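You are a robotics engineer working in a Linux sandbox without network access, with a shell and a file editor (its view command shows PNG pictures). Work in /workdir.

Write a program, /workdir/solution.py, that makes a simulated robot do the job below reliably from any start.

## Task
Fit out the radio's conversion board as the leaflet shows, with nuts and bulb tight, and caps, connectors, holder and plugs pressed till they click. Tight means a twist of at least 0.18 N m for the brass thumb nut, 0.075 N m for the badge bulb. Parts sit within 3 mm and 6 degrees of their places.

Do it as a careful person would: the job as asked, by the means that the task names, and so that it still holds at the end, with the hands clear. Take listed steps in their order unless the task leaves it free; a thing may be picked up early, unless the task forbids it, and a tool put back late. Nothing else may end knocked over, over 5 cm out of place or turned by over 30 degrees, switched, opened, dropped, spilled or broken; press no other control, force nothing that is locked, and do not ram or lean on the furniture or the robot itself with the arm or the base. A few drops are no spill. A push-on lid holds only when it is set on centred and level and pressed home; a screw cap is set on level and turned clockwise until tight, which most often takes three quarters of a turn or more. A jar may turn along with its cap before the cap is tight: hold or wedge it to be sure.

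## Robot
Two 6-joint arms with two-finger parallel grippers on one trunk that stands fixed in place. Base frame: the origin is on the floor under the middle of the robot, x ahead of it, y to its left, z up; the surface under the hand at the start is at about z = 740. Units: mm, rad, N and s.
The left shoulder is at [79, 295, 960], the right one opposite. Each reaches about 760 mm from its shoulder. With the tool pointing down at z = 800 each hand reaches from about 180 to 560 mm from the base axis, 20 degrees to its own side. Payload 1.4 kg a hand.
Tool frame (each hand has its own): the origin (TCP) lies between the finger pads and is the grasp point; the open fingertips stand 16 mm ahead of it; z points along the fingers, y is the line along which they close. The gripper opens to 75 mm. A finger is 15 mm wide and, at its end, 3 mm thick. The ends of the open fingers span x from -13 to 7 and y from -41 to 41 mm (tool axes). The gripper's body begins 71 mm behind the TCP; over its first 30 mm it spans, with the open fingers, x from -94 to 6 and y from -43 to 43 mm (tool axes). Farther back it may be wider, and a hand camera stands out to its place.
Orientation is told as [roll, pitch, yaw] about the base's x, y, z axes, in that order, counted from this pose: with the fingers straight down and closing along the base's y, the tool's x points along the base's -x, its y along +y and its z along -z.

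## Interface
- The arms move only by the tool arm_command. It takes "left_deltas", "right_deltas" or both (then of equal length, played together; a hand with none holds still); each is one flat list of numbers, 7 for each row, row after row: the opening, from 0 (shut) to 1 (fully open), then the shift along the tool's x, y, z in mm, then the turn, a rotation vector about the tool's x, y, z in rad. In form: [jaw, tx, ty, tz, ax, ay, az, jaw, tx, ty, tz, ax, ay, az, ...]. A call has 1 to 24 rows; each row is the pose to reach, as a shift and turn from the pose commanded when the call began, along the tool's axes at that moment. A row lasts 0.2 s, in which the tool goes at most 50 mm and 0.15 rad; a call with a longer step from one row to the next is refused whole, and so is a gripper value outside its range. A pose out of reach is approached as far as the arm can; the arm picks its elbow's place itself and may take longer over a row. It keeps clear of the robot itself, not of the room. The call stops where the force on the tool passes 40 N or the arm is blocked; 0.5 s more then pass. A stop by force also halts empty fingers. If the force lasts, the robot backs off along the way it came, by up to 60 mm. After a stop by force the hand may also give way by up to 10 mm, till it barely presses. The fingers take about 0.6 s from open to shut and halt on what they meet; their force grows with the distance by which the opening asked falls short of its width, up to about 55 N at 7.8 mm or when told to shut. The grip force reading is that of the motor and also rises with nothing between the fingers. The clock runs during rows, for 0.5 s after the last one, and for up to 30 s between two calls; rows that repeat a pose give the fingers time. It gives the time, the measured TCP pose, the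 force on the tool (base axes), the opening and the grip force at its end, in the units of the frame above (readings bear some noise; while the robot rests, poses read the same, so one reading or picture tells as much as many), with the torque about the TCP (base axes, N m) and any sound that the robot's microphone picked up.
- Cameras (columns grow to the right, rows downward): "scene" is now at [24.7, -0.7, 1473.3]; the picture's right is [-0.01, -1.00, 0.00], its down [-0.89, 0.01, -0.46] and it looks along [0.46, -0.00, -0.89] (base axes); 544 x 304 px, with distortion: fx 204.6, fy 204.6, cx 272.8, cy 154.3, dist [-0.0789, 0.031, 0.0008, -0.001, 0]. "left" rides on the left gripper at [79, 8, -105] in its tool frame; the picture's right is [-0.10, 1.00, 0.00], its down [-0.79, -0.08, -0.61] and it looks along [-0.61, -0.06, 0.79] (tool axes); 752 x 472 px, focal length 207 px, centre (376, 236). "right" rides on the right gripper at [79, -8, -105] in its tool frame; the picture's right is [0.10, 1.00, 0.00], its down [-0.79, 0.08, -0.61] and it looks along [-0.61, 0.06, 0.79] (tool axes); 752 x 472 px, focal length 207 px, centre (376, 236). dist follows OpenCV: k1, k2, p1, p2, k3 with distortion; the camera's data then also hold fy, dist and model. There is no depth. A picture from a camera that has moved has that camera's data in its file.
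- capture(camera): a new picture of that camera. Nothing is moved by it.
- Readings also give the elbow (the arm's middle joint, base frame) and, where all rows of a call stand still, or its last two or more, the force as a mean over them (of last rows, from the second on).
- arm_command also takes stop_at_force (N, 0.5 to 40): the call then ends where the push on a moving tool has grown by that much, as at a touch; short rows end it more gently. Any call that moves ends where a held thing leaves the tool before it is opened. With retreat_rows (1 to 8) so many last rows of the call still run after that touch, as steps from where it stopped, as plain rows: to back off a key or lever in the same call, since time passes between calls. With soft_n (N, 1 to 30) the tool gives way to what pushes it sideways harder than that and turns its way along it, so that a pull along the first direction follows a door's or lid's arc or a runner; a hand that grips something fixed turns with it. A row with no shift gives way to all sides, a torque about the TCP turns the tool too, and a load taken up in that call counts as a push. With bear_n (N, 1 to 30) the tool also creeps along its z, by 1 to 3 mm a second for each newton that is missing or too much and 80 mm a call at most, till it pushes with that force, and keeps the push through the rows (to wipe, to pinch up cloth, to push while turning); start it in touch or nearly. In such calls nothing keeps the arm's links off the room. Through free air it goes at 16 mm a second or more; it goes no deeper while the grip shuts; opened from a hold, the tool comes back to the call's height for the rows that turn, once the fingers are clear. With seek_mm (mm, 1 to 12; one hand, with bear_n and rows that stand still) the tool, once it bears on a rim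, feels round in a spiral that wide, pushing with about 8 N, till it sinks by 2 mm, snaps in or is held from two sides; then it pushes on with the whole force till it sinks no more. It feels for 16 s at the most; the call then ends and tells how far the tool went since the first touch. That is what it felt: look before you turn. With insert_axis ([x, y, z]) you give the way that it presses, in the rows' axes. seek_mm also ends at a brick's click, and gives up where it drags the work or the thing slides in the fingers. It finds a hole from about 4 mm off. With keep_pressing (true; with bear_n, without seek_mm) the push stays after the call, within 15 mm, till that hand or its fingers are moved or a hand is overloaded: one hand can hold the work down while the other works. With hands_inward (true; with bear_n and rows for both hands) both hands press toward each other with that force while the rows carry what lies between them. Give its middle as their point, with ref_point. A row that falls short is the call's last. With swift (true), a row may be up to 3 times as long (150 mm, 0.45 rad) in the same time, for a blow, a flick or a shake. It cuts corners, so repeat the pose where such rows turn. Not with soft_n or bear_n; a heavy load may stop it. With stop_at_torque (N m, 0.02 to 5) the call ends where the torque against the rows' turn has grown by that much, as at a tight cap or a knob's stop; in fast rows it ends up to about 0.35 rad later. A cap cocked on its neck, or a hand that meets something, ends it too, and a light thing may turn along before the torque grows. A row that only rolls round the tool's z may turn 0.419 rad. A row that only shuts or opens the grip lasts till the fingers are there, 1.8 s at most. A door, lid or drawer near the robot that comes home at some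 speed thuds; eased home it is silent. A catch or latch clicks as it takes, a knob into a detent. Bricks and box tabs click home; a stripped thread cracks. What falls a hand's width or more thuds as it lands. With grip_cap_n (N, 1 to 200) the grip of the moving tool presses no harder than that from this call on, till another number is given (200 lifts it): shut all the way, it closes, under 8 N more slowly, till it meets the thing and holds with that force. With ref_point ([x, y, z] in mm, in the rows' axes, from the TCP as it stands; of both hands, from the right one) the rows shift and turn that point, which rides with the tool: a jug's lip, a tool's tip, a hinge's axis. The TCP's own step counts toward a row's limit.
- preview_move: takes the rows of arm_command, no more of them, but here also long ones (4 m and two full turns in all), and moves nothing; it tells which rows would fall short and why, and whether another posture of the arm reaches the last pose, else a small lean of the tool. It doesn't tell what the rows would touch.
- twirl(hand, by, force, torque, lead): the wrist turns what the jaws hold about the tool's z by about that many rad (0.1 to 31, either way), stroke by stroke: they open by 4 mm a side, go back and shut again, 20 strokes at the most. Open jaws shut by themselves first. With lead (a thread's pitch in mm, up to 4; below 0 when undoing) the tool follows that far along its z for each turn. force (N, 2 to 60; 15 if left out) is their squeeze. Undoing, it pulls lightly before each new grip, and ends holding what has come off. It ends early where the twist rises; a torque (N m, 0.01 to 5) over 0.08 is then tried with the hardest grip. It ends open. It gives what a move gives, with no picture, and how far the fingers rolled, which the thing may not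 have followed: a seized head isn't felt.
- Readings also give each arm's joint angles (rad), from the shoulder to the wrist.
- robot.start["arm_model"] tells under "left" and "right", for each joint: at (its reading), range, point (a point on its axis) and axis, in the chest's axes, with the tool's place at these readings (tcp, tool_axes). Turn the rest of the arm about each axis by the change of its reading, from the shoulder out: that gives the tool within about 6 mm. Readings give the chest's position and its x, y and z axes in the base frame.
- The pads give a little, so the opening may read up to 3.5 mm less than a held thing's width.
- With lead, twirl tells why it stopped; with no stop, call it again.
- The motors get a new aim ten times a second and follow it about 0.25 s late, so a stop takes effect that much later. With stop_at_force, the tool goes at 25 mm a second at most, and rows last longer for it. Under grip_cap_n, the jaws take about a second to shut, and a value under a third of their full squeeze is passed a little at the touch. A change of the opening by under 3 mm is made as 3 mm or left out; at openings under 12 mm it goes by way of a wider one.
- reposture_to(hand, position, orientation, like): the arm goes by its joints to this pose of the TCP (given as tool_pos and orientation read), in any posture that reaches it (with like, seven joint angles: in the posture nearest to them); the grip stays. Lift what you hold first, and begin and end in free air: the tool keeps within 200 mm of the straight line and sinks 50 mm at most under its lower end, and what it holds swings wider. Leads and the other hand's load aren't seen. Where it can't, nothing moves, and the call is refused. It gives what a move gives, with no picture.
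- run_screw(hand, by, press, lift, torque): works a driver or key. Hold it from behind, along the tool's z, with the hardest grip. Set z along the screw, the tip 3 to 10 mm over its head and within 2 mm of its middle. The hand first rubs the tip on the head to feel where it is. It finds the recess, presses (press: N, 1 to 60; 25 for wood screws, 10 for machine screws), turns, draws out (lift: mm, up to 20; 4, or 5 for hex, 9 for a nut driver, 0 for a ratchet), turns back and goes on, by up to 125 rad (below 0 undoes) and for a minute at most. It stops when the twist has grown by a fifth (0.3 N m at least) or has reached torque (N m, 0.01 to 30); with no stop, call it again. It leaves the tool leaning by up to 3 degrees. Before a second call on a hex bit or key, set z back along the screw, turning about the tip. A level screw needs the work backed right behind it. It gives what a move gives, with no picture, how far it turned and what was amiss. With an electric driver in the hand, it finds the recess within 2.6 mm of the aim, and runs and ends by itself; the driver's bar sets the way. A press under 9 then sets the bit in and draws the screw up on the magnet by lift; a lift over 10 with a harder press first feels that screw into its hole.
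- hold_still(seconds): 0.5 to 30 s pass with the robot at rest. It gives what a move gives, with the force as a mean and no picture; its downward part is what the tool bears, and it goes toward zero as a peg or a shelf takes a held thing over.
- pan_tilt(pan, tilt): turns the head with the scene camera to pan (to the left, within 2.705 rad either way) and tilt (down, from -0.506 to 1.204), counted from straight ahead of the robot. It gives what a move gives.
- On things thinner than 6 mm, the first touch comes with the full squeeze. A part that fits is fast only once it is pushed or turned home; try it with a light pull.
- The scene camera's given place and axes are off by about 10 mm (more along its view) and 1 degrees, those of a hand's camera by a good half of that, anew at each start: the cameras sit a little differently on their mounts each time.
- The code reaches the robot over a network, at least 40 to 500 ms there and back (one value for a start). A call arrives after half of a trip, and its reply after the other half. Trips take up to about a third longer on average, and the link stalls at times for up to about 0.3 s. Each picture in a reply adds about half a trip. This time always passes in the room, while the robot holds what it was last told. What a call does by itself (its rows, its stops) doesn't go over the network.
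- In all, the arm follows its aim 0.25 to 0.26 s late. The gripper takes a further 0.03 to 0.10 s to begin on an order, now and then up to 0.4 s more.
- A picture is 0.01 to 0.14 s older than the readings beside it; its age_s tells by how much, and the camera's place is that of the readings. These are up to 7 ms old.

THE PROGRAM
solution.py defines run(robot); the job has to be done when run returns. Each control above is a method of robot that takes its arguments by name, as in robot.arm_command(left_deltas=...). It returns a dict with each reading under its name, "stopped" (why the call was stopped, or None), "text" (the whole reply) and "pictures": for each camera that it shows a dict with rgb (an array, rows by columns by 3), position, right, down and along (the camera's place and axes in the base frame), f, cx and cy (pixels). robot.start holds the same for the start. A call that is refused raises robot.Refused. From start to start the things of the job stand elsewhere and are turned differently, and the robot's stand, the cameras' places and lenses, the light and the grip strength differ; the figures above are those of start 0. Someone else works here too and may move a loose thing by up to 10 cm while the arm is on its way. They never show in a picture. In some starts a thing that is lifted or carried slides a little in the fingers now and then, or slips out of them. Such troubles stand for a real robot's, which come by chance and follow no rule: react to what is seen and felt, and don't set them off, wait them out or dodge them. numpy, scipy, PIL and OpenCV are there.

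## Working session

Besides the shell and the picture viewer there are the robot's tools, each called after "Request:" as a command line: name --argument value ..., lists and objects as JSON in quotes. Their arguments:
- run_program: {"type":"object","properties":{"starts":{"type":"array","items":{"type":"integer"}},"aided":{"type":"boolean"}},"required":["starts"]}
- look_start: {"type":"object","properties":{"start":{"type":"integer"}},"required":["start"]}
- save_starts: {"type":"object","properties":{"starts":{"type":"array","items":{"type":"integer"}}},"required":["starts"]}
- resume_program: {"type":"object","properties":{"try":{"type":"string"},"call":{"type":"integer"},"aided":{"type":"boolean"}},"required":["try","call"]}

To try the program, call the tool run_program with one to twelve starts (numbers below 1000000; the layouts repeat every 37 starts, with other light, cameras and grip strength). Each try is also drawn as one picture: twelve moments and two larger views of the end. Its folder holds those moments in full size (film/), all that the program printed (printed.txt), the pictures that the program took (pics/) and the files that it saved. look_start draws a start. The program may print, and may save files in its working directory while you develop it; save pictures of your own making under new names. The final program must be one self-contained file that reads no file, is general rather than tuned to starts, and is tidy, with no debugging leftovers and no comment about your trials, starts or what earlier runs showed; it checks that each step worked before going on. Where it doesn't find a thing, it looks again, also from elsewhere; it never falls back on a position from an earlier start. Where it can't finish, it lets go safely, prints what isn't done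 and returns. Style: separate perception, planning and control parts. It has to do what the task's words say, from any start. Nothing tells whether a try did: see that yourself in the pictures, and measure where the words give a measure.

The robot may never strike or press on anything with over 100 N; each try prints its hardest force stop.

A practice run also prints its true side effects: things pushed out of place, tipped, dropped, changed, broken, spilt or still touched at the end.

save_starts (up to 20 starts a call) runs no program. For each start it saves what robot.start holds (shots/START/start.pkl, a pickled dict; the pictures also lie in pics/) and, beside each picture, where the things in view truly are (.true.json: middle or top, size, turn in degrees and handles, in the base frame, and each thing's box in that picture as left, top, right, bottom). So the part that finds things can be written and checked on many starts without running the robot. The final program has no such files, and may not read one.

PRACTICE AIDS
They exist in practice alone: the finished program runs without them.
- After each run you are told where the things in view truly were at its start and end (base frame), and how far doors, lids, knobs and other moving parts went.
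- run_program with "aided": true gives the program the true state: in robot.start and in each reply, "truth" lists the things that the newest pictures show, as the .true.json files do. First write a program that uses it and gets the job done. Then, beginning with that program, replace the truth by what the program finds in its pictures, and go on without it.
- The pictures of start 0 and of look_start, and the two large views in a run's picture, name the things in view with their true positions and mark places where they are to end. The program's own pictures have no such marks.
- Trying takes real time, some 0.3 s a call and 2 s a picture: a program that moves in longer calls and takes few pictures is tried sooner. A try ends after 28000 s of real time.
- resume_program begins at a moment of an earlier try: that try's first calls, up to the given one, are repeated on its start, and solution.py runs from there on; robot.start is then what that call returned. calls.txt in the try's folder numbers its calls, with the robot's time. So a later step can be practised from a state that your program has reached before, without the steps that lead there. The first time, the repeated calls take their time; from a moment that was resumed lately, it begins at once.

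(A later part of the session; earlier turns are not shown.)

```bash
cd /workdir && cat src/e_scene.py src/g_control.py
```

```text
class Scene:
    """Everything that is known about the bench, kept up to date from the hand cameras."""
    CELL = 5.0
    CELLS = np.stack(np.meshgrid(np.arange(130, 850, CELL), np.arange(-720, 720, CELL), indexing="ij"), -1)
    AT_REST = np.array([20, 20, 0.2, 0.6 * DEG, 0.6 * DEG, 20 * DEG])

    def __init__(self, start):
        self.belief = Belief()
        self.arms = {name: Arm(self.belief, name, start) for name in ("left", "right")}
        self.board, self.leaflet = Thing(self.belief, BOARD), Thing(self.belief, LEAFLET)
        self.parts, self.board_missed = [], False
        self.mat = np.zeros(self.CELLS.shape[:2], bool)

    @property
    def things(self):
        return [t for t in (self.board, self.leaflet, *self.parts) if t.known]

    @property
    def cord_end(self):
        """Where the cord leaves the power supply once that is in its tray."""
        return apply(self.board.pose, CORD_ROOT + (*TRAY_AT, BOARD_TOP))

    def loose(self, kind):
        return [t for t in self.parts if t.kind is kind and t.loose]

    def missing(self):
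        return [k for k in LOOSE_KINDS if sum(t.kind is k for t in self.things) < k.count]

    def spare(self, kind):
        """A thing of that kind that stands for nothing yet."""
        thing = next((t for t in self.parts if t.kind is kind and not t.known), None)
        if thing is None:
            thing = Thing(self.belief, kind)
            self.parts.append(thing)
        return thing

    def overview(self, picture):
        """Places board and leaflet roughly from the head camera; tells whether both were seen."""
        view = View(picture, camera_pose(picture))
        (board_score, board), (leaflet_score, leaflet) = find_board(view), find_leaflet(view)
        if board_score > 0.5 and leaflet_score > 0.35:
            self.board.put(self._as_before(board), [15, 15, 0.05, 1e-4, 1e-4, 2.5 * DEG])
            self.leaflet.put(leaflet, [7, 12, 0.05, 1e-4, 1e-4, 2 * DEG], self.board)
            self.leaflet.hand_to(None)
        return board_score > 0.5 and leaflet_score > 0.35

    def _as_before(self, M):
        """Of the two ways round of the board's outline, the one in which the board was known."""
        turned = self.board.known and M[:3, 0] @ self.board.pose[:3, 0] < 0
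        return M @ pose(rot("z", np.pi * turned))

    def view_from(self, arm, picture):
        arm.q = solve_joints(arm.side, camera_pose(picture) @ inv(arm.told_mount))[0]
        view = View(picture, arm.pose @ arm.mount)
        view.arm = arm
        return view

    def bodies_around(self, view, but=()):
        """The grippers and all things in the picture, bar some."""
        bodies = [b for arm in self.arms.values() if arm not in but
                  for b in gripper_bodies(arm.pose, arm.gap)]
        return bodies + [t.body for t in self.things if t not in but and self.in_view(view, t)]

    @staticmethod
    def in_view(view, thing):
        middle = thing.middle
        return view.shows(view.project(middle), -thing.kind.radius / view.pixel_size(middle))

    def footprint(self, thing, margin):
        """The cells of the mat under a thing and within a margin round it."""
        local = apply(inv(thing.pose), np.dstack([self.CELLS, np.full(self.mat.shape, thing.middle[2])]))
        return np.maximum(thing.kind.low - local, local - thing.kind.high).max(-1) < margin

    def floor_under(self, point):
        x, y, _ = apply(inv(self.board.pose), point)
        return TABLE + BOARD_TOP * (abs(x) < BOARD.high[0] and abs(y) < BOARD.high[1])

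    # ---- following what is known

    def measure(self, view, thing, slack=np.zeros(6), axes=np.eye(3), start=None, reach=16):
        """Fits a thing that may have moved by `slack` to the picture. Gives the fit and a
        function that adopts it, or None where too little of the thing shows."""
        if not self.in_view(view, thing):
            return None, None
        middle, noise, both = thing.middle, picture_noise(view, thing), np.kron(np.eye(2), axes)
        A = adjoint(pose(p=-middle)) @ (thing.jacobian() - view.arm.jacobian(camera=True))
        spread = self.belief.spread(A) + noise + both @ np.diag(np.square(slack)) @ both.T
        family = [thing] + [t for t in self.things if t.rides_on(thing)]
        others = self.bodies_around(view, family + [view.arm] * (thing.kind is OPEN_FINGERS))
        reach = min(search_reach(view, middle, thing.kind.radius, spread), reach)
        move = np.zeros(6) if start is None else untwist(start @ inv(thing.pose), middle)
        fit = fit_model(view, [t.body for t in family], others, middle, spread, reach, move, 0.8)
        if fit and fit.share < 0.72 and reach < 10 and thing.kind in (BOARD, AMP) and not thing.held:
            wide = fit_model(view, [t.body for t in family], others, middle, 9 * spread, 10, move, 0.8)
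            fit = wide if wide and wide.share > fit.share + 0.03 else fit

        def adopt():
            thing.loosen(slack, axes)
            self.belief.update(A, fit.H, fit.g, noise)
            view.camera = view.arm.pose @ view.arm.mount
            return True

        return (fit, adopt) if fit and fit.count >= min(0.5 * thing.kind.radius + 6, 100) else (None, None)

    def track(self, view, thing, slack=0.0, share=0.5, surprise=50, **search):
        """True if the thing is about where it was believed, False if not, None if unseen."""
        turn = min(slack / thing.kind.radius, 15 * DEG)
        fit, adopt = self.measure(view, thing, [slack, slack, 0, 0, 0, turn], **search)
        return fit and bool(fit.share > share and fit.surprise < surprise) and adopt()

    def track_board(self, view):
        """Follows the board, and searches the whole picture where it is not found."""
        found = self.track(view, self.board, 0.15, 0.45, 20)
        if found is not None:
            found = bool(found or self.track(view, self.board, 2.5, 0.48)
                         or self.track(view, self.board, 40, 0.6, start=self._as_before(find_board(view)[1]))
                         or self.track(view, self.board, 0.15, 0.3, 6))
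            self.board_missed = not found
        return found

    def track_around(self, view, but):
        """Gets the camera's bearings from the board and the other things near by."""
        self.track_board(view)
        for thing in self.parts:
            if thing.loose and thing is not but and view.pixel_size(thing.middle) < 0.06 * thing.kind.radius + 0.4:
                self.track(view, thing, 0.3, 0.6, 16)

    def track_held(self, view, thing):
        """Follows a part in the fingers, which may be as it was, have slid down or have turned too."""
        closing = view.arm.pose[:3, 1]
        level = unit(np.cross(closing, UP))
        axes, best, adopt, points = np.c_[level, closing, np.cross(level, closing)], 0.45, None, 0
        noise = 1 / thing.kind.radius   # of a share, as small parts have few edge points
        for aside, down, turn, handicap in ((0, 0, 0, 0), (0.6, 5, 0.7, 0.04 + noise), (1.5, 6, 6, 0.08 + 2.4 * noise)):
            fit, then = self.measure(view, thing, [aside, 0, down, 0, turn * DEG, 0], axes)
            if fit and fit.count > 0.7 * points:
                merit = fit.share - handicap - 0.1 * np.log(max(fit.surprise / 6, 1))
                points = max(points, fit.count)
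                if merit > best:
                    best, adopt = merit, then
            if best > 0.68:
                break
        return adopt and adopt()

    def track_fingers(self, view):
        """The wide open fingers tell how the camera sits on its gripper."""
        fingers = self.spare(OPEN_FINGERS)
        fingers.put(view.arm.pose, np.full(6, 1e-4), view.arm)
        found = self.track(view, fingers, share=0.55)
        fingers.known = False
        return found

    # ---- finding what is not

    def survey(self, view, grain=1.9):
        """Follows, forgets and finds the loose things that show in pixels finer than `grain`."""
        self.track_board(view)
        self.track(view, self.leaflet, share=0.4)
        doubted = []
        for thing in sorted(self.parts, key=lambda t: -t.kind.radius):
            if thing.loose and view.pixel_size(thing.middle) < grain:
                tracked, pixel = self.track(view, thing, 0.5), view.pixel_size(thing.middle)
                colours = self._colours_at(view, thing)
                if colours is not None and (not tracked or pixel < 0.8 * thing.grain):
                    doubted.append((thing, tracked or colours > 0.4 and pixel > 0.9 * thing.grain))
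        for thing, _ in doubted:
            thing.known = False
        strange = unlike_mat(view.log)
        found = self._search(view, strange, grain)
        for thing, plausible in doubted:
            twin = next((f for f in found if overlap(f[:2], (thing.kind, thing.pose))), None)
            if twin is None:
                thing.known = bool(plausible)
            elif twin[0] is thing.kind and (view.pixel_size(thing.middle) < 1.1 * thing.grain or not plausible):
                self._settle(view, thing, twin[1])
                found = [f for f in found if f is not twin]
            elif plausible and view.pixel_size(thing.middle) > thing.grain:
                thing.known = True
                found = [f for f in found if f is not twin]
        for kind, M in found:
            self._settle(view, self.spare(kind), M)
        self._chart_mat(view, strange)

    def _settle(self, view, thing, M):
        thing.put(M, self.AT_REST)
        thing.grain = view.pixel_size(thing.middle)
        thing.known = bool(self.track(view, thing, reach=5))

    def _colours_at(self, view, thing):
        """The share of the thing's place that shows its colours; None unless in plain sight."""
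        own = silhouette(view, [thing.body], 0)
        sight = norm(thing.middle - view.eye)
        nearer = [b for b in self.bodies_around(view, [thing, self.board, self.leaflet])
                  if norm(b[1][:3, 3] - view.eye) < sight + 20]
        seen = own & ~silhouette(view, nearer, 2)
        if seen.sum() < max(0.75 * own.sum(), 25) or not view.shows(view.project(thing.middle), 15):
            return None
        return np.mean(np.min([mismatch(view.log[seen], c) for c in thing.kind.palette], axis=0) < 0.8)

    def _search(self, view, strange, grain):
        """Kinds and poses that explain the patches of colour which no known thing covers."""
        found, wanted = [], self.missing()
        known = [(t.kind, t.pose) for t in self.parts if t.loose]
        bodies = self.bodies_around(view)
        slab = silhouette(view, [(BOARD.solids[:1], self.board.pose)], 2)
        fittings = [(BOARD.solids[1:], M) if solids is BOARD.solids else (solids, M) for solids, M in bodies]
        hidden = silhouette(view, fittings, 2)
        strange = np.where(slab, np.minimum(strange, mismatch(view.log, MDF)), strange)
        for palette in dict.fromkeys(kind.palette for kind in LOOSE_KINDS):
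            unlike = np.min([mismatch(view.log, colour) for colour in palette], axis=0)
            for tolerance in (0.9, 0.25):
                for blob in blobs((unlike < tolerance) & (unlike < strange) & ~hidden):
                    spot = view.on_level(blob.mean(0), TABLE + 10)
                    floor = self.floor_under(view.on_level(blob.mean(0), TABLE + BOARD_TOP + 6))
                    kinds = [k for k in LOOSE_KINDS if k.palette == palette and (floor == TABLE or k in wanted)]
                    plain = view.pixel_size(spot) < grain and self._on_bench(spot) and view.shows(blob, 2).all()
                    match = plain and recognise(view, kinds, blob, hidden, floor, bodies)
                    if match and not any(overlap(match, other) for other in found + known):
                        found.append(match)
                        bodies.append((match[0].solids, match[1]))
                        hidden = hidden | silhouette(view, bodies[-1:], 2)
        return found

    def _on_bench(self, spot):
        x, y = spot[:2] - self.board.pose[:2, 3]
        return -290 < x < 250 and -545 < y < 480

    def _chart_mat(self, view, strange):
        points = np.dstack([self.CELLS, np.full(self.mat.shape, TABLE)])
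        uv = view.project(points)
        seen = view.shows(uv) & (norm(points - view.eye, axis=-1) < 2 * (view.eye[2] - TABLE))
        u, v = uv[seen].astype(int).T
        bare = cv2.dilate(strange, np.ones((3, 3), "u1"))[v, u] < 0.95
        self.mat[seen] = np.where(silhouette(view, self.bodies_around(view), 4)[v, u], self.mat[seen], bare)


def recognise(view, kinds, blob, hidden, floor, others):
    """Tries the ways in which the kinds could make this blob; gives the best kind and pose."""
    tried, matches = [], []

    def attempt(kind, M, share):
        if any(k is kind and angle_between(kind, M, N) < 35 * DEG for k, N in tried):
            return
        tried.append((kind, M))
        middle, slack = apply(M, kind.middle), 2.5 + 0.06 * kind.radius
        spread = np.diag(np.square([slack, slack, 1, 1 * DEG, 1 * DEG, 12 * DEG]))
        fit = fit_model(view, [(kind.solids, M)], others, middle, spread,
                        min(search_reach(view, middle, kind.radius, spread), 12))
        if fit and fit.count >= 14 and fit.share > share:
            matches.append((kind, twist(fit.move, middle) @ M))

    def best():
        points = np.vstack([apply(M, kind.corners) for kind, M in matches])
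        return min(matches, key=lambda m: shading_error(view, (m[0].solids, m[1]), others, points))

    guesses = [(score, kind, M) for kind in kinds for score, M in guess_poses(view, kind, blob, hidden, floor)]
    guesses.sort(key=lambda guess: -guess[0])
    for score, kind, M in guesses:
        if score > max(0.45, guesses[0][0] - 0.17) and len(tried) < 8:
            attempt(kind, M, 0.48)
    if not matches:
        return None
    kind, M = best()
    tried, matches = [(kind, M)], [(kind, M)]
    for turn in (np.pi, np.pi / 2, -np.pi / 2)[:3 if kind.radius < 16 else 1]:
        attempt(kind, twist(np.r_[0, 0, 0, turn * UP], apply(M, kind.middle)) @ M, 0.36)
    M = best()[1]
    rest = settled(kind, M, floor)
    seen, middle = apply(M, kind.middle), apply(rest, kind.middle)
    return kind, shifted(rest, view.on_level(view.project(seen), middle[2]) - middle)


def overlap(a, b):
    """Whether two things, each a kind and a pose, lie in the same place."""
    def inside(kind, M, other, N):
        point = apply(inv(N) @ M, kind.middle)
        return ((point > other.low - 3) & (point < other.high + 3)).all()
    return inside(*a, *b) or inside(*b, *a)


def angle_between(kind, M, N):
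    """The least turn that makes a thing at M look as it would at N."""
    R = M[:3, :3].T @ N[:3, :3]
    if not kind.turns:
        return np.arccos(np.clip(R[2, 2], -1, 1))
    same = rot("z", np.arange(kind.turns) * 2 * np.pi / kind.turns)
    return Rotation.from_matrix(R @ same).magnitude().min()


def settled(kind, M, floor=TABLE):
    """The resting pose next to M."""
    up = M[2, :3]
    if not kind.turns and abs(up[2]) < 0.7:
        R = rot("z", np.arctan2(M[1, 2], M[0, 2])) @ ON_SIDE
    else:
        k = abs(up).argmax()
        R = Rotation.align_vectors(UP, M[:3, k] * np.sign(up[k]))[0].as_matrix() @ M[:3, :3]
    return kind.resting(R, apply(M, kind.middle)[:2], floor)


# ======================================================================================
# Control: one hand
# ======================================================================================

class Hand:
    """Drives one arm so that its true tool, not its command, goes where it is sent."""
    STIFFNESS = np.array([370, 370, 370, 16, 16, 16]) * 1e3     # of the joints, N mm / rad
    ROW_SHIFT, ROW_TURN, ROWS = 42.0, 0.125, 22

    def __init__(self, robot, scene, arm):
        self.robot, self.scene, self.arm = robot, scene, arm
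        self.aim, self.jaw, self.parked = self.told, 1.0, False
        self.held, self.leg = None, None
        self.force, self.moment, self.clicks = np.zeros(3), np.zeros(3), 0

    @property
    def told(self):
        return chain(self.arm.side, self.arm.q)[0]

    @property
    def balls(self):
        own = gripper_balls(max(self.arm.gap, self.jaw * FULL_GAP))
        if self.held is None:
            return own
        points = apply(self.held.local, self.held.kind.hull)
        return np.vstack([own, np.c_[points, np.zeros(len(points))]])

    @property
    def parking(self):
        return pose(tool_axes(0.7 * self.arm.side, 0), (270, 480 * self.arm.side, 1000))

    @property
    def bears(self):
        """Whether the tool rests on something."""
        return self.force[2] > 7

    def grips(self, width):
        return self.jaw == 0 and max(width - 4.5, 4) < self.arm.gap < width + 1.5

    def _listen(self, reply):
        for sounds in re.findall("heard:(.*)", reply["text"]):
            self.clicks += len(re.findall("snap|click", sounds)) - sounds.count("pop")
        return reply

    def look(self):
        name = self.arm.name
        return self.scene.view_from(self.arm, self._listen(self.robot.capture(camera=name))["pictures"][name])

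    def _send(self, aims, **options):
        """One call, a row for each aim. Tells whether a torque that was waited for ended it."""
        arm, rows = self.arm, []
        for aim in aims:
            rows += [self.jaw, *untwist(inv(self.aim) @ aim)]
        try:
            reply = self._listen(self.robot.arm_command(**{arm.name + "_deltas": list(map(float, rows))}, **options))
        except self.robot.Refused as refusal:
            raise Trouble(f"move refused: {refusal}")
        self.force = np.array(reply.get(arm.name + "_mean force", reply[arm.name + "_force"]))
        self.moment = np.array(reply[arm.name + "_moment"])
        arm.moved_to(arm.told_pose(reply), self.force)
        arm.gap, self.parked = reply[arm.name + "_finger_gap"], False
        self.aim = self.told if reply["stopped"] else aims[-1]
        if reply["stopped"] and "torque grew" not in reply["stopped"]:
            raise Trouble(f"move stopped: {reply['stopped']}")
        return bool(reply["stopped"])

    def follow(self, readings, pace=1.0, trust=0.6, **options):
        """Runs through joint readings, easing in and out. The share `trust` of what the
        tool then falls short is made up for in all later moves."""
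        readings = np.array([solve_joints(self.arm.side, self.aim)[0], *readings])
        tools = np.array([chain(self.arm.side, q)[0] for q in readings])
        steps = np.array([untwist(D) for D in inv(tools[:-1]) @ tools[1:]])
        rows = np.maximum(norm(steps[:, :3], axis=1) / self.ROW_SHIFT, norm(steps[:, 3:], axis=1) / self.ROW_TURN)
        along = np.r_[0, np.cumsum(np.maximum(rows, abs(np.diff(readings, axis=0)).max(1) / 0.2) + 1e-6)] / pace
        speeds = np.ones(int(along[-1] + 2.3) if along[-1] > 0.3 else 1)
        speeds[[0, -1]] = 0.5, 0.2
        at = np.cumsum(speeds) / speeds.sum() * along[-1]
        route = np.array([np.interp(at, along, joint) for joint in readings.T]).T
        for part in np.array_split(route, (len(route) - 1) // self.ROWS + 1):
            if self._send([chain(self.arm.side, q)[0] for q in part], **options):
                return True
        self.aim = self.aim @ twist(trust * (not self.bears) * untwist(inv(self.aim) @ self.told))
        return False

    def _pushing(self, q, push, point=(0, 0, 0)):
        """The aim with which the soft joints, held at q, push down at a point of the tool frame."""
        tool, points, axes = chain(self.arm.side, q)
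        return q + push * (np.cross(apply(tool, point) - points, -UP) * axes).sum(1) / self.STIFFNESS

    def trace(self, tools, pace, trust=0.0, push=0.0, **options):
        return self.follow([self._pushing(self.arm.joints_for(M), push) for M in tools], pace, trust, **options)

    def glide(self, target, pace=0.5, trust=0.6):
        """Takes the tool straight to the target."""
        self.trace(line(self.arm.pose, target), pace, trust)

    def rise(self, height, pace=0.4):
        """Lifts the tool, as straight as the arm's reach allows."""
        self.glide(self.arm.within_reach(shifted(self.arm.pose, height * UP)), pace)

    def withdraw(self):
        """Draws the open fingers back from a part, and up."""
        M = self.arm.pose
        self.glide(self.arm.within_reach(shifted(M, 16 * UP - 16 * M[:3, 2])), 0.4)

    def settle(self, target, point=(0, 0, 0), tolerance=1.1):
        """Comes down on the target, and hops till a point of the tool frame is within the
        tolerance. Always arriving from above keeps the joints' friction the same.
        Where it rests on something, it aims a little higher."""
        for _ in range(4):
            if self.bears:
                target = shifted(target, 1.5 * UP)
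            elif norm((apply(target, point) - apply(self.arm.pose, point)) * (1, 1, 0.7)) < tolerance:
                break
            self.trace([shifted(target, 5 * UP), target], 0.12, 0.6)

    def press(self, point, way, limit=28.0):
        """Pushes down at a point of the tool frame, harder and harder, till a click is heard
        or the tool has gone that way; then it eases off. True after a click."""
        q, clicks, floor = solve_joints(self.arm.side, self.aim)[0], self.clicks, self.arm.pose[2, 3] - way
        for push in np.arange(6, 2.2 * limit, 5):
            self._send([chain(self.arm.side, self._pushing(q, f, point))[0] for f in (push - 2.5, push, push, push)])
            if self.clicks > clicks or self.force[2] > limit or self.arm.pose[2, 3] < floor:
                break
        self.trace([self.arm.pose], 0.4)
        return self.clicks > clicks

    def open(self, gap):
        self.jaw = min(gap / FULL_GAP, 1.0)
        self._send([self.aim], grip_cap_n=200)

    def close(self, force):
        self.jaw = 0.0
        self._send([self.aim] * 2, grip_cap_n=force)
```

```bash
cd /workdir && cat src/f_planning.py
```

```text
# ======================================================================================
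# Planning
# ======================================================================================

class Trouble(Exception):
    """A step did not go as planned; it may be tried again."""


YAWS, TILTS = np.arange(24) * 15 * DEG, np.arange(-60, 71, 5) * DEG
PICK_PLAY, RELEASE_PLAY, STROKE_PLAY = 14.0, 7.0, 10.0  # how much wider than the part the fingers open
STROKE_STEP = 7.5 * DEG
BEST_TILT = -8 * DEG    # the camera sees little of a place when it is tilted down toward the bench


@dataclass
class Grasps:
    """All ways to hold a kind: the tool's pose in the part's frame, width and cost."""
    tool: np.ndarray
    width: np.ndarray
    cost: np.ndarray


@cache
def distance_to(kind):
    """A function that looks up how far points in a kind's frame are from it."""
    step, low = max(kind.radius / 60, 0.8), kind.low - 15
    last = np.ceil((kind.high + 15 - low) / step).astype(int)
    grid = low + step * np.moveaxis(np.indices(last + 1), 0, -1)
    field = reduce(np.minimum, (s.distance(grid) for s in kind.solids if s.bulky))

    def distance(points):
        cells = np.moveaxis((points - low) / step, -1, 0)
        inside = np.array([c.clip(0, n) for c, n in zip(cells, last)])
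        return ndimage.map_coordinates(field, inside, order=1) + step * norm(cells - inside, axis=0)

    return distance


def room_round(kind, tools, balls):
    """For each tool pose in a part's frame, how far its balls stay from the part."""
    return (distance_to(kind)(apply(tools, balls[:, :3])) - balls[:, 3]).min(-1)


@cache
def grasps_of(kind):
    found = []
    for grip in kind.grips:
        balls = gripper_balls(grip.width + RELEASE_PLAY)
        for depth in np.arange(grip.depth, 14.1, 2)[:3]:
            for yaw in (np.array([0, 180]) + 90 * (grip.axis == "x")) * DEG:
                R = tool_axes(yaw, np.arange(-180, 180, 5) * DEG)
                tools = pose(R, grip.point - depth * R[:, :, 2])
                cost = 0.04 * (depth - grip.depth) + 0.005 * abs(grip.point[0])
                found += [(tool, grip.width, cost) for tool in tools[room_round(kind, tools, balls) > 1]]
    return Grasps(*map(np.array, zip(*found)))


@cache
def approaches_to(kind):
    """How wide the fingers open to take a kind, and by approach and grasp the tool's pose and a
    cost. A part that may lean is also approached askew: the closing fingers turn it into line."""
    grasps = grasps_of(kind)
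    if not kind.lean:
        return PICK_PLAY, grasps.tool[None], np.zeros((1, len(grasps.tool)))
    yaws, leans = np.mgrid[-2:3, -2:3].reshape(2, -1, 1) / 2
    R, tips = rot("z", yaws * 24 * DEG) @ rot("x", leans * kind.lean), apply(grasps.tool, (-2, 0, 10))
    turns = pose(R, tips - (R @ tips[..., None])[..., 0])
    tools = shifted(turns, -apply(turns, kind.corners)[..., 2:].min(-2) * UP) @ grasps.tool
    play = PICK_PLAY + 10
    room = np.array([room_round(kind, some, gripper_balls(grasps.width[0] + play)) for some in tools])
    return play, tools, np.where(room > 1.5, 0.5 * (yaws ** 2 + leans ** 2) + np.exp(-room / 2), np.inf)


def in_line(kind, M, tool, gap):
    """The pose into which the fingers have turned a part that lay at M, going by their gap."""
    for grip in kind.grips:
        axis, closing = M[:3, "xy".index(grip.axis)], tool[:3, 1]
        if abs(grip.width - 1 - gap) < 2.5 and abs(axis[2]) < 0.5:
            turn = np.arctan(np.cross(axis, closing)[2] / (axis @ closing))
            return twist(np.r_[0, 0, 0, turn * UP], apply(tool, (0, 0, 10))) @ M
    return M


def spins(kind, M):
    """The poses in which a thing is the same as at M."""
    turns = kind.turns or (len(YAWS) if abs(M[2, 2]) > 0.7 else 1)
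    return M @ pose(rot("z", np.arange(turns) * 2 * np.pi / turns))


def leans_of(kind):
    """Poses, from its place, in which a part may be let go there: level or leaning on an edge."""
    angles = np.arange(-kind.lean, kind.lean + 0.01, 5 * DEG)
    edges = np.outer(-np.sign(angles.round(3)), (0, kind.high[1] - 3, 0))
    R = rot("x", angles)
    return pose(R, edges * (1 - 0.45 * abs(angles))[:, None] - (R @ edges[..., None])[..., 0])


def aligned(kind, M, like):
    """Of the poses in which a thing is the same as at M, the one next to `like`."""
    R = M[:3, :3].T @ like[:3, :3]
    spin = np.arctan2(R[1, 0] - R[0, 1], R[0, 0] + R[1, 1])
    if kind.turns:
        spin = np.round(spin * kind.turns / (2 * np.pi)) * 2 * np.pi / kind.turns
    return M @ pose(rot("z", spin))


def tilt_of(R):
    return np.arctan2(-R[..., 2, 0], -R[..., 2, 2])


def lowest(tools, balls):
    return (tools[..., 2, :3] @ balls[:, :3].T - balls[:, 3]).min(-1) + tools[..., 2, 3]


def line(A, B, step=12.0):
    """Poses on the straight way from A to B, without A."""
    move = untwist(B @ inv(A), A[:3, 3])
    n = int(max(norm(move[:3]), 200 * norm(move[3:])) / step) + 1
    return np.array([twist(move * (i + 1) / n, A[:3, 3]) @ A for i in range(n)])


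@dataclass
class Leg:
    """One pick and place; `start` and `end` are poses of the part."""
    arm: Arm
    start: np.ndarray
    approach: np.ndarray        # the tool's pose in the part's frame before the fingers close
    gap: float                  # and their opening
    grasp: np.ndarray = None    # the same afterwards; None if it will show only then
    width: float = None
    end: np.ndarray = None
    lean: np.ndarray = None     # if the end is the part's place: its pose there when it is let go


class RimSearch:
    """Where an opening lies from where it was seen, given the spots at which it was missed."""
    SPOTS = np.mgrid[-6:6.1:0.5, -6:6.1:0.5].reshape(2, -1).T

    def __init__(self, capture, doubt):
        self.capture, self.aim = capture, np.zeros(2)
        self.odds = (1 + (self.SPOTS @ inv(1.5 * doubt + 0.8 * np.eye(2)) * self.SPOTS).sum(1) / 6) ** -4

    def _catches(self, at):
        return np.exp(-(norm(self.SPOTS - at, axis=-1) / self.capture) ** 3)

    def missed(self, at):
        self.odds *= 1 - 0.85 * self._catches(at)
        self.aim = self.SPOTS[(self._catches(self.SPOTS[:, None]) @ self.odds).argmax()]


class Planner:
    """Finds grasps, regrasps, viewpoints and paths in a scene."""
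    FAR = 20.0                      # clearances are not told apart beyond this
    HOISTED = (0.15, 1.35, 1.4)     # shoulder, elbow and wrist with the hand raised high

    def __init__(self, scene):
        self.scene, self.arms = scene, list(scene.arms.values())
        self.dice, self.setbacks = np.random.default_rng(0), []     # tool poses at which a step failed

    def blur(self, shape):
        """Noise for costs, so that a way which has failed is not taken again and again."""
        return 0.15 * len(self.setbacks) * self.dice.random(shape)

    # ---- what the arms can do

    def clearance(self, tools, balls, but=()):
        """For each tool pose, how far the balls that it carries stay from all things."""
        x, y, z = centres = (tools[:, :3, :3] @ balls[:, :3].T + tools[:, :3, 3:]).swapaxes(0, 1).astype("f4")
        room = np.minimum((np.maximum(x - TRUNK_FRONT, z - TRUNK_TOP) - balls[:, 3]).min(1), self.FAR)
        top = np.where(x > self.scene.leaflet.pose[0, 3] - 80, LEAFLET.high[2], 105)
        which, ball = np.nonzero(z - balls[:, 3] < TABLE + top + self.FAR)
        points, radii = centres[:, which, ball], balls[ball, 3].astype("f4")
        for thing in self.scene.things:
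            if thing not in but and not thing.held:
                corners = apply(thing.pose, thing.kind.corners)
                close = np.arange(len(radii))
                for k in (1, 0, 2):
                    beyond = abs(points[k, close] - (corners[:, k].min() + corners[:, k].max()) / 2)
                    close = close[beyond - radii[close] < np.ptp(corners[:, k]) / 2 + self.FAR]
                local = apply(inv(thing.pose), points[:, close].T)
                np.minimum.at(room, which[close], distance_to(thing.kind)(local) - radii[close])
        return room

    def costs(self, tools, gap, lift=0.0, but=(), margin=1.5, floor=TABLE + 1.0, spare=0.03):
        """How awkward each tool pose is for either arm; infinite where it cannot be taken."""
        balls = gripper_balls(gap)
        room = np.array([np.minimum(arm.reach(tools)[1], arm.reach(shifted(tools, lift * UP))[1])
                         for arm in self.arms])
        usable = (room.max(0) > spare) & (lowest(tools, balls) > floor)
        free = np.zeros(len(tools))
        free[usable] = self.clearance(tools[usable], balls, but)
        cost = 0.6 * np.exp(-np.maximum(free - margin, 0) / 2.5)
        cost = cost + 0.4 * np.exp(-np.maximum(room, -0.1) / 0.1) + 1.5 * np.exp(-np.maximum(room, 0) / 0.035)
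        for M in self.setbacks:
            cost += np.exp(-(((tools - M)[:, :3] / (0.7, 0.7, 0.7, 60)) ** 2).sum((1, 2)))
        return np.where((room > spare) & usable & (free > margin), cost, np.inf)

    def can_take(self, arm, tool, width, thing):
        """Whether the arm reaches a pose with the thing, and its fingers have room there."""
        balls = gripper_balls(width)
        return (arm.reach(tool)[1] > -0.05 and lowest(tool, balls) > TABLE - 4
                and self.clearance(tool[None], balls, [thing])[0] > -3)

    # ---- getting a part from where it lies to its place

    def _holds(self, thing, tools, extra, play, lift, tilt_cost):
        """Of tool poses by choice and grasp: for each arm and grasp the least cost and its choice."""
        grasps = grasps_of(thing.kind)
        cost = np.full((2,) + tools.shape[:2], np.inf)
        level = (abs(tools[..., 2, 1]) < 0.36) & (abs(tilt_of(tools)) < TILTS[-1]) & np.isfinite(extra)
        for width in set(grasps.width):
            some = level & (grasps.width == width)
            cost[:, some] = np.maximum(*[self.costs(tools[some], width + p, lift, [thing]) for p in (0, play)])
        steep = np.maximum(abs(tilt_of(tools)) - 35 * DEG, 0) / (15 * DEG)
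        cost += tilt_cost * (((tilt_of(tools) - BEST_TILT) / (45 * DEG)) ** 2 + 2 * steep ** 2) + extra
        return cost.min(1), cost.argmin(1)

    def _room_on_mat(self, thing):
        """For each cell of the mat, how far it is from anything but the thing."""
        scene = self.scene
        bare = scene.mat | scene.footprint(thing, 10) & thing.loose
        for other in scene.things:
            if other is not thing:
                bare &= ~scene.footprint(other, 3)
        bare &= abs(scene.CELLS[..., 1] - scene.board.pose[1, 3]) < 440
        if thing.kind is PLUG:
            bare &= norm(scene.CELLS - scene.cord_end[:2], axis=-1) < 230
        return ndimage.distance_transform_edt(np.pad(bare, 1))[1:-1, 1:-1] * scene.CELL

    def _room_at(self, room, xy):
        cells = (xy - self.scene.CELLS[0, 0]) / self.scene.CELL
        return ndimage.map_coordinates(room, np.moveaxis(cells, -1, 0), order=1)

    def _free_spots(self, thing, axes):
        """Spots on the bare mat, and by spot, axes and yaw the cost of laying the thing there."""
        scene, kind, room = self.scene, thing.kind, self._room_on_mat(thing)
        near = np.min([norm(scene.CELLS - shoulder(arm.side)[:2], axis=-1) for arm in self.arms], axis=0) < 660
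        spots, left = [], room * near
        while left.max() > min((kind.high - kind.low)[:2]) / 2 + 14:
            spots.append(scene.CELLS[np.unravel_index(left.argmax(), left.shape)])
            left[norm(scene.CELLS - spots[-1], axis=-1) < 45] = 0
        spots = np.reshape(spots, (-1, 2))
        outlines = apply(kind.resting(rot("z", YAWS) @ axes[:, None], (0, 0)), kind.hull)[..., :2]
        gaps = self._room_at(room, spots[:, None, None, None] + outlines).min(-1)
        return spots, np.where(gaps > 9, np.exp(-gaps / 8), np.inf)

    @staticmethod
    def _layings(kind):
        """Axes in which a part may be let go on the mat, with the rest that it then takes."""
        rests = [R for R in kind.rests if R is kind.rests[0] or R is UPRIGHT]
        layings = [(R, k, 0.0) for k, R in enumerate(rests)]
        for lean in np.arange(5 * DEG, kind.self_righting + 0.01, 5 * DEG) * (len(rests) - 1):
            layings += [(rot(grip.axis, way * lean), 1, 0.5 * (lean / kind.self_righting) ** 2)
                        for grip in kind.grips for way in (1, -1) if lean]
        return len(rests), *map(np.array, zip(*layings))

    def _stopovers(self, thing, axes):
        """Spots, and the cost of holding the part there by arm, spot, laying, yaw and grasp."""
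        kind, grasps = thing.kind, grasps_of(thing.kind)
        spots, crowding = self._free_spots(thing, axes)
        tools = kind.resting(axes, (0, 0))[:, None] @ grasps.tool
        gap = grasps.width.max() + PICK_PLAY
        usable = ((abs(tools[..., 2, 1]) < 0.01) & (abs(tilt_of(tools)) < 61 * DEG)
                  & (lowest(tools, gripper_balls(gap)) > TABLE + 1))
        height = np.median(tools[usable][:, 2, 3])
        grid = pose(tool_axes(YAWS[:, None], TILTS), np.c_[spots, np.full(len(spots), height)][:, None, None])
        table = self.costs(grid.reshape(-1, 4, 4), gap, 30, [thing], min(3 + kind.radius / 4, 10), TABLE - 6, 0.08)
        table = table.reshape((2,) + grid.shape[:3]).astype("f4") + 0.1 * TILTS.astype("f4") ** 2
        yaw = np.round(np.arctan2(-tools[..., 0, 1], tools[..., 1, 1]) / YAWS[1]).astype(int)
        tilt = abs(tilt_of(tools)[..., None] - TILTS).argmin(-1)
        cost = table[:, :, (yaw[:, None] + np.arange(len(YAWS))[:, None]) % len(YAWS), tilt[:, None]]
        return spots, cost + (np.where(usable, 0, np.inf)[:, None] + crowding[..., None]).astype("f4")

    def next_leg(self, thing, goal):
        """The first leg of the cheapest way to the goal, over regrasps on the mat if need be."""
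        kind, grasps = thing.kind, grasps_of(thing.kind)
        starts, goals, leans = spins(kind, squared(thing)), spins(kind, goal), leans_of(kind)
        goals, leans = np.repeat(goals, len(leans), 0), np.tile(leans, (len(goals), 1, 1))
        play, approaches, skews = approaches_to(kind)
        pick, start = self._holds(thing, np.concatenate(starts[:, None, None] @ approaches),
                                  np.tile(skews, (len(starts), 1)), play, 30, 0.1)
        put, end = self._holds(thing, (goals @ leans)[:, None] @ grasps.tool, 3 * abs(leans[:, 2, 1:2]), RELEASE_PLAY,
                               kind.entry + kind.approach, kind.tilt_cost)
        if np.isinf(put.min()):
            raise Trouble(f"the place of the {kind.name} is out of reach")
        own = 1 + grasps.cost + self.blur(pick.shape)
        onward = put
        if np.isfinite(pick.min()) and (pick + own + put).min() > put.min() + 2.2:
            rests, axes, settles, risk = self._layings(kind)
            spots, stop = self._stopovers(thing, axes)
            for _ in range(3):
                value = (stop[:, :, :rests] + (own + onward).astype("f4")[:, None, None, None]).min((0, 4))
                if not kind.turns:
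                    upright = axes[:rests, 2, 2] > 0.9
                    value[:, upright] = value[:, upright].min(-1, keepdims=True)
                via = stop + (value[:, settles] + risk[:, None]).astype("f4")[..., None]
                onward = np.minimum(put, via.min((1, 2, 3), initial=np.inf))
        total = pick + own + onward
        a, g = np.unravel_index(total.argmin(), total.shape)
        if np.isinf(total[a, g]):
            return self.haul(thing)
        spin, way = divmod(start[a, g], len(approaches))
        leg = Leg(self.arms[a], starts[spin], approaches[way, g], grasps.width[g] + play,
                  grasps.tool[g], grasps.width[g], goals[end[a, g]])
        if put[a, g] <= onward[a, g]:
            leg.lean = leans[end[a, g]]
        else:
            spot, laying, yaw = np.unravel_index(via[a, ..., g].argmin(), via.shape[1:4])
            leg.end = kind.resting(rot("z", YAWS[yaw]) @ axes[laying], spots[spot])
        return leg

    def haul(self, thing):
        """A leg that pinches a part at any angle at all, only to bring it within easy reach."""
        kind, start, tilts = thing.kind, squared(thing), np.r_[-40:40:10, 40:58:2] * DEG
        R = tool_axes(np.arange(0, 360, 5)[:, None] * DEG, tilts).reshape(-1, 3, 3)
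        ideal = np.array([pose(R, apply(start, grip.point) - grip.depth * R[:, :, 2]) for grip in kind.grips])
        shallow, short = -(13 - kind.grips[0].depth) * R[:, :, 2], -min(kind.radius / 4, 12) * R[:, :, 2] * (1, 1, 0)
        tools = np.array([shifted(ideal, by) for by in (0, shallow, shallow + short)])
        tools = shifted(tools, np.clip(TABLE + 1.2 - lowest(tools, gripper_balls(0)), 0, 4)[..., None] * UP)
        some = np.max([arm.reach(tools)[1] for arm in self.arms], axis=0) > -0.03
        tools, aside = tools[some], norm(tools - ideal, axis=(-1, -2))[some]
        gaps = np.linspace(min(grip.width for grip in kind.grips) + PICK_PLAY, FULL_GAP, 5)
        cost = np.full((len(gaps), 2, len(tools)), np.inf)
        for row, gap in zip(cost, gaps):
            room = room_round(kind, inv(start) @ tools, gripper_balls(gap))
            row[:, room > 1] = (self.costs(tools[room > 1], gap, 25, [thing], -2, spare=-0.03)
                                + 2 * np.exp(-room[room > 1] / 3) + gap / 100)
        cost += 0.3 * tilt_of(tools) ** 2 + 0.03 * aside + self.blur(cost.shape)
        if np.isinf(cost.min(initial=np.inf)):
            raise Trouble(f"the {kind.name} is out of reach")
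        g, a, k = np.unravel_index(cost.argmin(), cost.shape)
        return Leg(self.arms[a], start, inv(start) @ tools[k], gaps[g])

    def resting_place(self, thing, leg):
        """Where a held part can be laid as it lay, within easy reach; at worst where it came from."""
        start, arm = leg.start, leg.arm
        spots, crowding = self._free_spots(thing, start[None, :3, :3])
        ends = thing.kind.resting(rot("z", YAWS) @ start[:3, :3], spots[:, None]).reshape(-1, 4, 4)
        cost = self.costs(ends @ leg.grasp, leg.width + PICK_PLAY, 30, [thing], 3, TABLE - 3)[self.arms.index(arm)]
        cost += np.maximum(norm(ends[:, :2, 3] - shoulder(arm.side)[:2], axis=1) - 430, 0) / 150
        cost += 2 * crowding.ravel() + norm(ends[:, :3, 3] - start[:3, 3], axis=1) / 1000 + self.blur(cost.shape)
        return start if np.isinf(cost.min(initial=np.inf)) else ends[cost.argmin()]

    # ---- working on a part that is in its place

    def stroke(self, thing, seat):
        """An arm, the tool's poses in the seat's frame for one clockwise stroke, and the width."""
        grasps = grasps_of(thing.kind)
        tilts = tilt_of(grasps.tool)
        some = np.flatnonzero((abs(tilts) < 61 * DEG) & (grasps.tool[:, 1, 1] > 0.9))
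        tools = pose(rot("z", -np.arange(0, 2 * np.pi - 0.01, STROKE_STEP)))[:, None] @ grasps.tool[some]
        width = grasps.width[0]
        cost = np.maximum(*[self.costs(seat @ tools.reshape(-1, 4, 4), width + play, 12, [thing])
                            for play in (0, STROKE_PLAY)]).reshape((2,) + tools.shape[:2])
        own = grasps.cost[some] + 0.5 * tilts[some] ** 2 + self.blur((2, 1, len(some)))
        best = np.inf, None
        for steps in (18, 15, 12, 9, 7, 5, 3, 2):
            total = sum(np.roll(cost, -k, 1) for k in range(steps + 1)) / (steps + 1) + own + 8 / steps
            a, first, g = np.unravel_index(total.argmin(), total.shape)
            if total[a, first, g] < best[0]:
                best = total[a, first, g], (self.arms[a], np.roll(tools[:, g], -first, 0)[:steps + 1], width)
        if best[1] is None:
            raise Trouble(f"no way to turn the {thing.kind.name}")
        return best[1]

    def poke(self, thing, seat):
        """An arm, the tool's pose in the seat's frame with its shut fingers on top of the part,
        and the point of the tool that touches."""
        R = tool_axes(YAWS[:, None], TILTS).reshape(-1, 3, 3)
        tips = np.array([(FINGER_FRONT, 0, FINGER[0, 0]), (FINGER[0, 1], 0, FINGER[0, 0])])
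        points = np.exp(-(R[:, 2] @ tips.T)) @ tips / np.exp(-(R[:, 2] @ tips.T)).sum(1, keepdims=True)
        tools = pose(R, thing.kind.high[2] * UP - (R @ points[..., None])[..., 0])
        cost = self.costs(seat @ tools, 0, 30, [thing]) + tilt_of(R) ** 2 + self.blur((2, len(R)))
        a, k = np.unravel_index(cost.argmin(), cost.shape)
        if np.isinf(cost[a, k]):
            raise Trouble(f"no way to press on the {thing.kind.name}")
        return self.arms[a], tools[k], points[k]

    # ---- looking and travelling

    def viewpoint(self, point, distance, arm=None, sight=-UP):
        """An arm and a tool pose from which its camera sees the point along about `sight`."""
        rays = unit(np.array([(x, 0, 1) for x in (-0.3, -0.1, 0.12)]))
        R = tool_axes(YAWS[:, None], np.arange(-20, 51, 10) * DEG).reshape(-1, 1, 3, 3)
        reaches = np.array([1, 1.15, 1.35, 1.7, 2.2])[:, None, None]
        looks = (R @ rays[..., None])[..., 0] + 0 * reaches[..., None]
        tools = pose(R, point - looks * distance * reaches[..., None] - R @ CAMERA_AT).reshape(-1, 4, 4)
        cost = self.costs(tools, FULL_GAP, margin=12, floor=TABLE + 25)
        cost += (1.5 * np.log(reaches) + 1.5 * (1 - looks @ sight) + 0.15 * (rays[:, 0] + 0.3)).ravel()
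        cost += self.blur(cost.shape)
        for row, other in zip(cost, self.arms):
            row += 0.06 * norm(other.reach(tools)[0] - other.q, axis=1) + (np.inf if arm not in (None, other) else 0)
        sights = apply(tools, CAMERA_AT) - point
        bodies = [t.body for t in self.scene.things if norm(t.middle - point) > 5]
        cost += 2.0 * (cast(point + 6 * UP, unit(sights), bodies)[0] < norm(sights, axis=1))
        a, k = np.unravel_index(cost.argmin(), cost.shape)
        if np.isinf(cost[a, k]):
            raise Trouble("there is no viewpoint")
        return self.arms[a], tools[k]

    @staticmethod
    def raised(arm, M, balls, level):
        """M lifted till all balls are over the level, and drawn into reach if need be."""
        return arm.within_reach(shifted(M, max(level - lowest(M, balls), 0) * UP))

    def path(self, arm, target, balls):
        """Readings that lead the tool up, across over everything, and down to the target."""
        here = arm.pose
        for level in TABLE + np.array([45, 75, 110, 150, 200, 260]):
            tops = [self.raised(arm, M, balls, level) for M in (here, target)]
            if arm.reach(np.array(tops))[1].min() < 0:
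                continue
            q0, q1 = (arm.joints_for(top) for top in tops)
            across = np.linspace(q0, q1, int(abs(q1 - q0).max() / 0.03) + 2)[1:]
            tools = np.array([arm.pose_at(q) for q in across])
            ends = self.clearance(np.array([here, target]), balls).min()
            if (lowest(tools, balls).min() > TABLE + 40
                    and self.clearance(tools, balls).min() > (14 if level < TABLE + 150 else min(ends, 8) - 1)):
                up, down = line(here, tops[0]), line(tops[1], target)
                return [*map(arm.joints_for, up), *across, *map(arm.joints_for, down)]
        raise Trouble("no free path")

    def hoist(self, arm, target, balls, supply):
        """Readings that lift the supply till its cord hangs free and set the plug down on the
        bare mat beside the target. None where the cord will trail behind it anyway."""
        here, there = supply.pose, target @ supply.local
        outward = -unit(there[:3, 0] * (1, 1, 0))
        if here[:3, 0] @ there[:3, 0] > 0.65 and (there[:3, 3] - here[:3, 3]) @ outward < 40:
            return None
        angles, heights = (a.ravel() for a in np.meshgrid(np.arange(-90, 91, 15) * DEG, (250, 215, 180, 145)))
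        root, ways = apply(there, CORD_ROOT), rot("z", angles) @ outward
        tools = shifted(target, 160 * ways - 35 * outward + np.outer(TABLE + heights - root[2], UP))
        cords = root + np.array([110, 140, 170])[:, None, None] * ways
        room = self._room_at(self._room_on_mat(supply), cords[..., :2])
        cost = np.exp(-room / 15).sum(0) + 0.3 * angles ** 2 - heights / 100
        cost += 9 * (arm.reach(tools)[1] < 0.01) + 9 * (self.clearance(tools, balls) < 15)
        up = [*map(arm.joints_for, line(arm.pose, self.raised(arm, arm.pose, balls, TABLE + 110)))]
        down = arm.joints_for(tools[cost.argmin()])
        return [*up, *(np.r_[q[0], self.HOISTED, q[4:]] for q in (up[-1], down)), down] if cost.min() < 5 else None


def squared(thing):
    """The pose of a thing with its small errors of lean taken out."""
    M = settled(thing.kind, thing.pose)
    return shifted(M, thing.middle - apply(M, thing.kind.middle))
```

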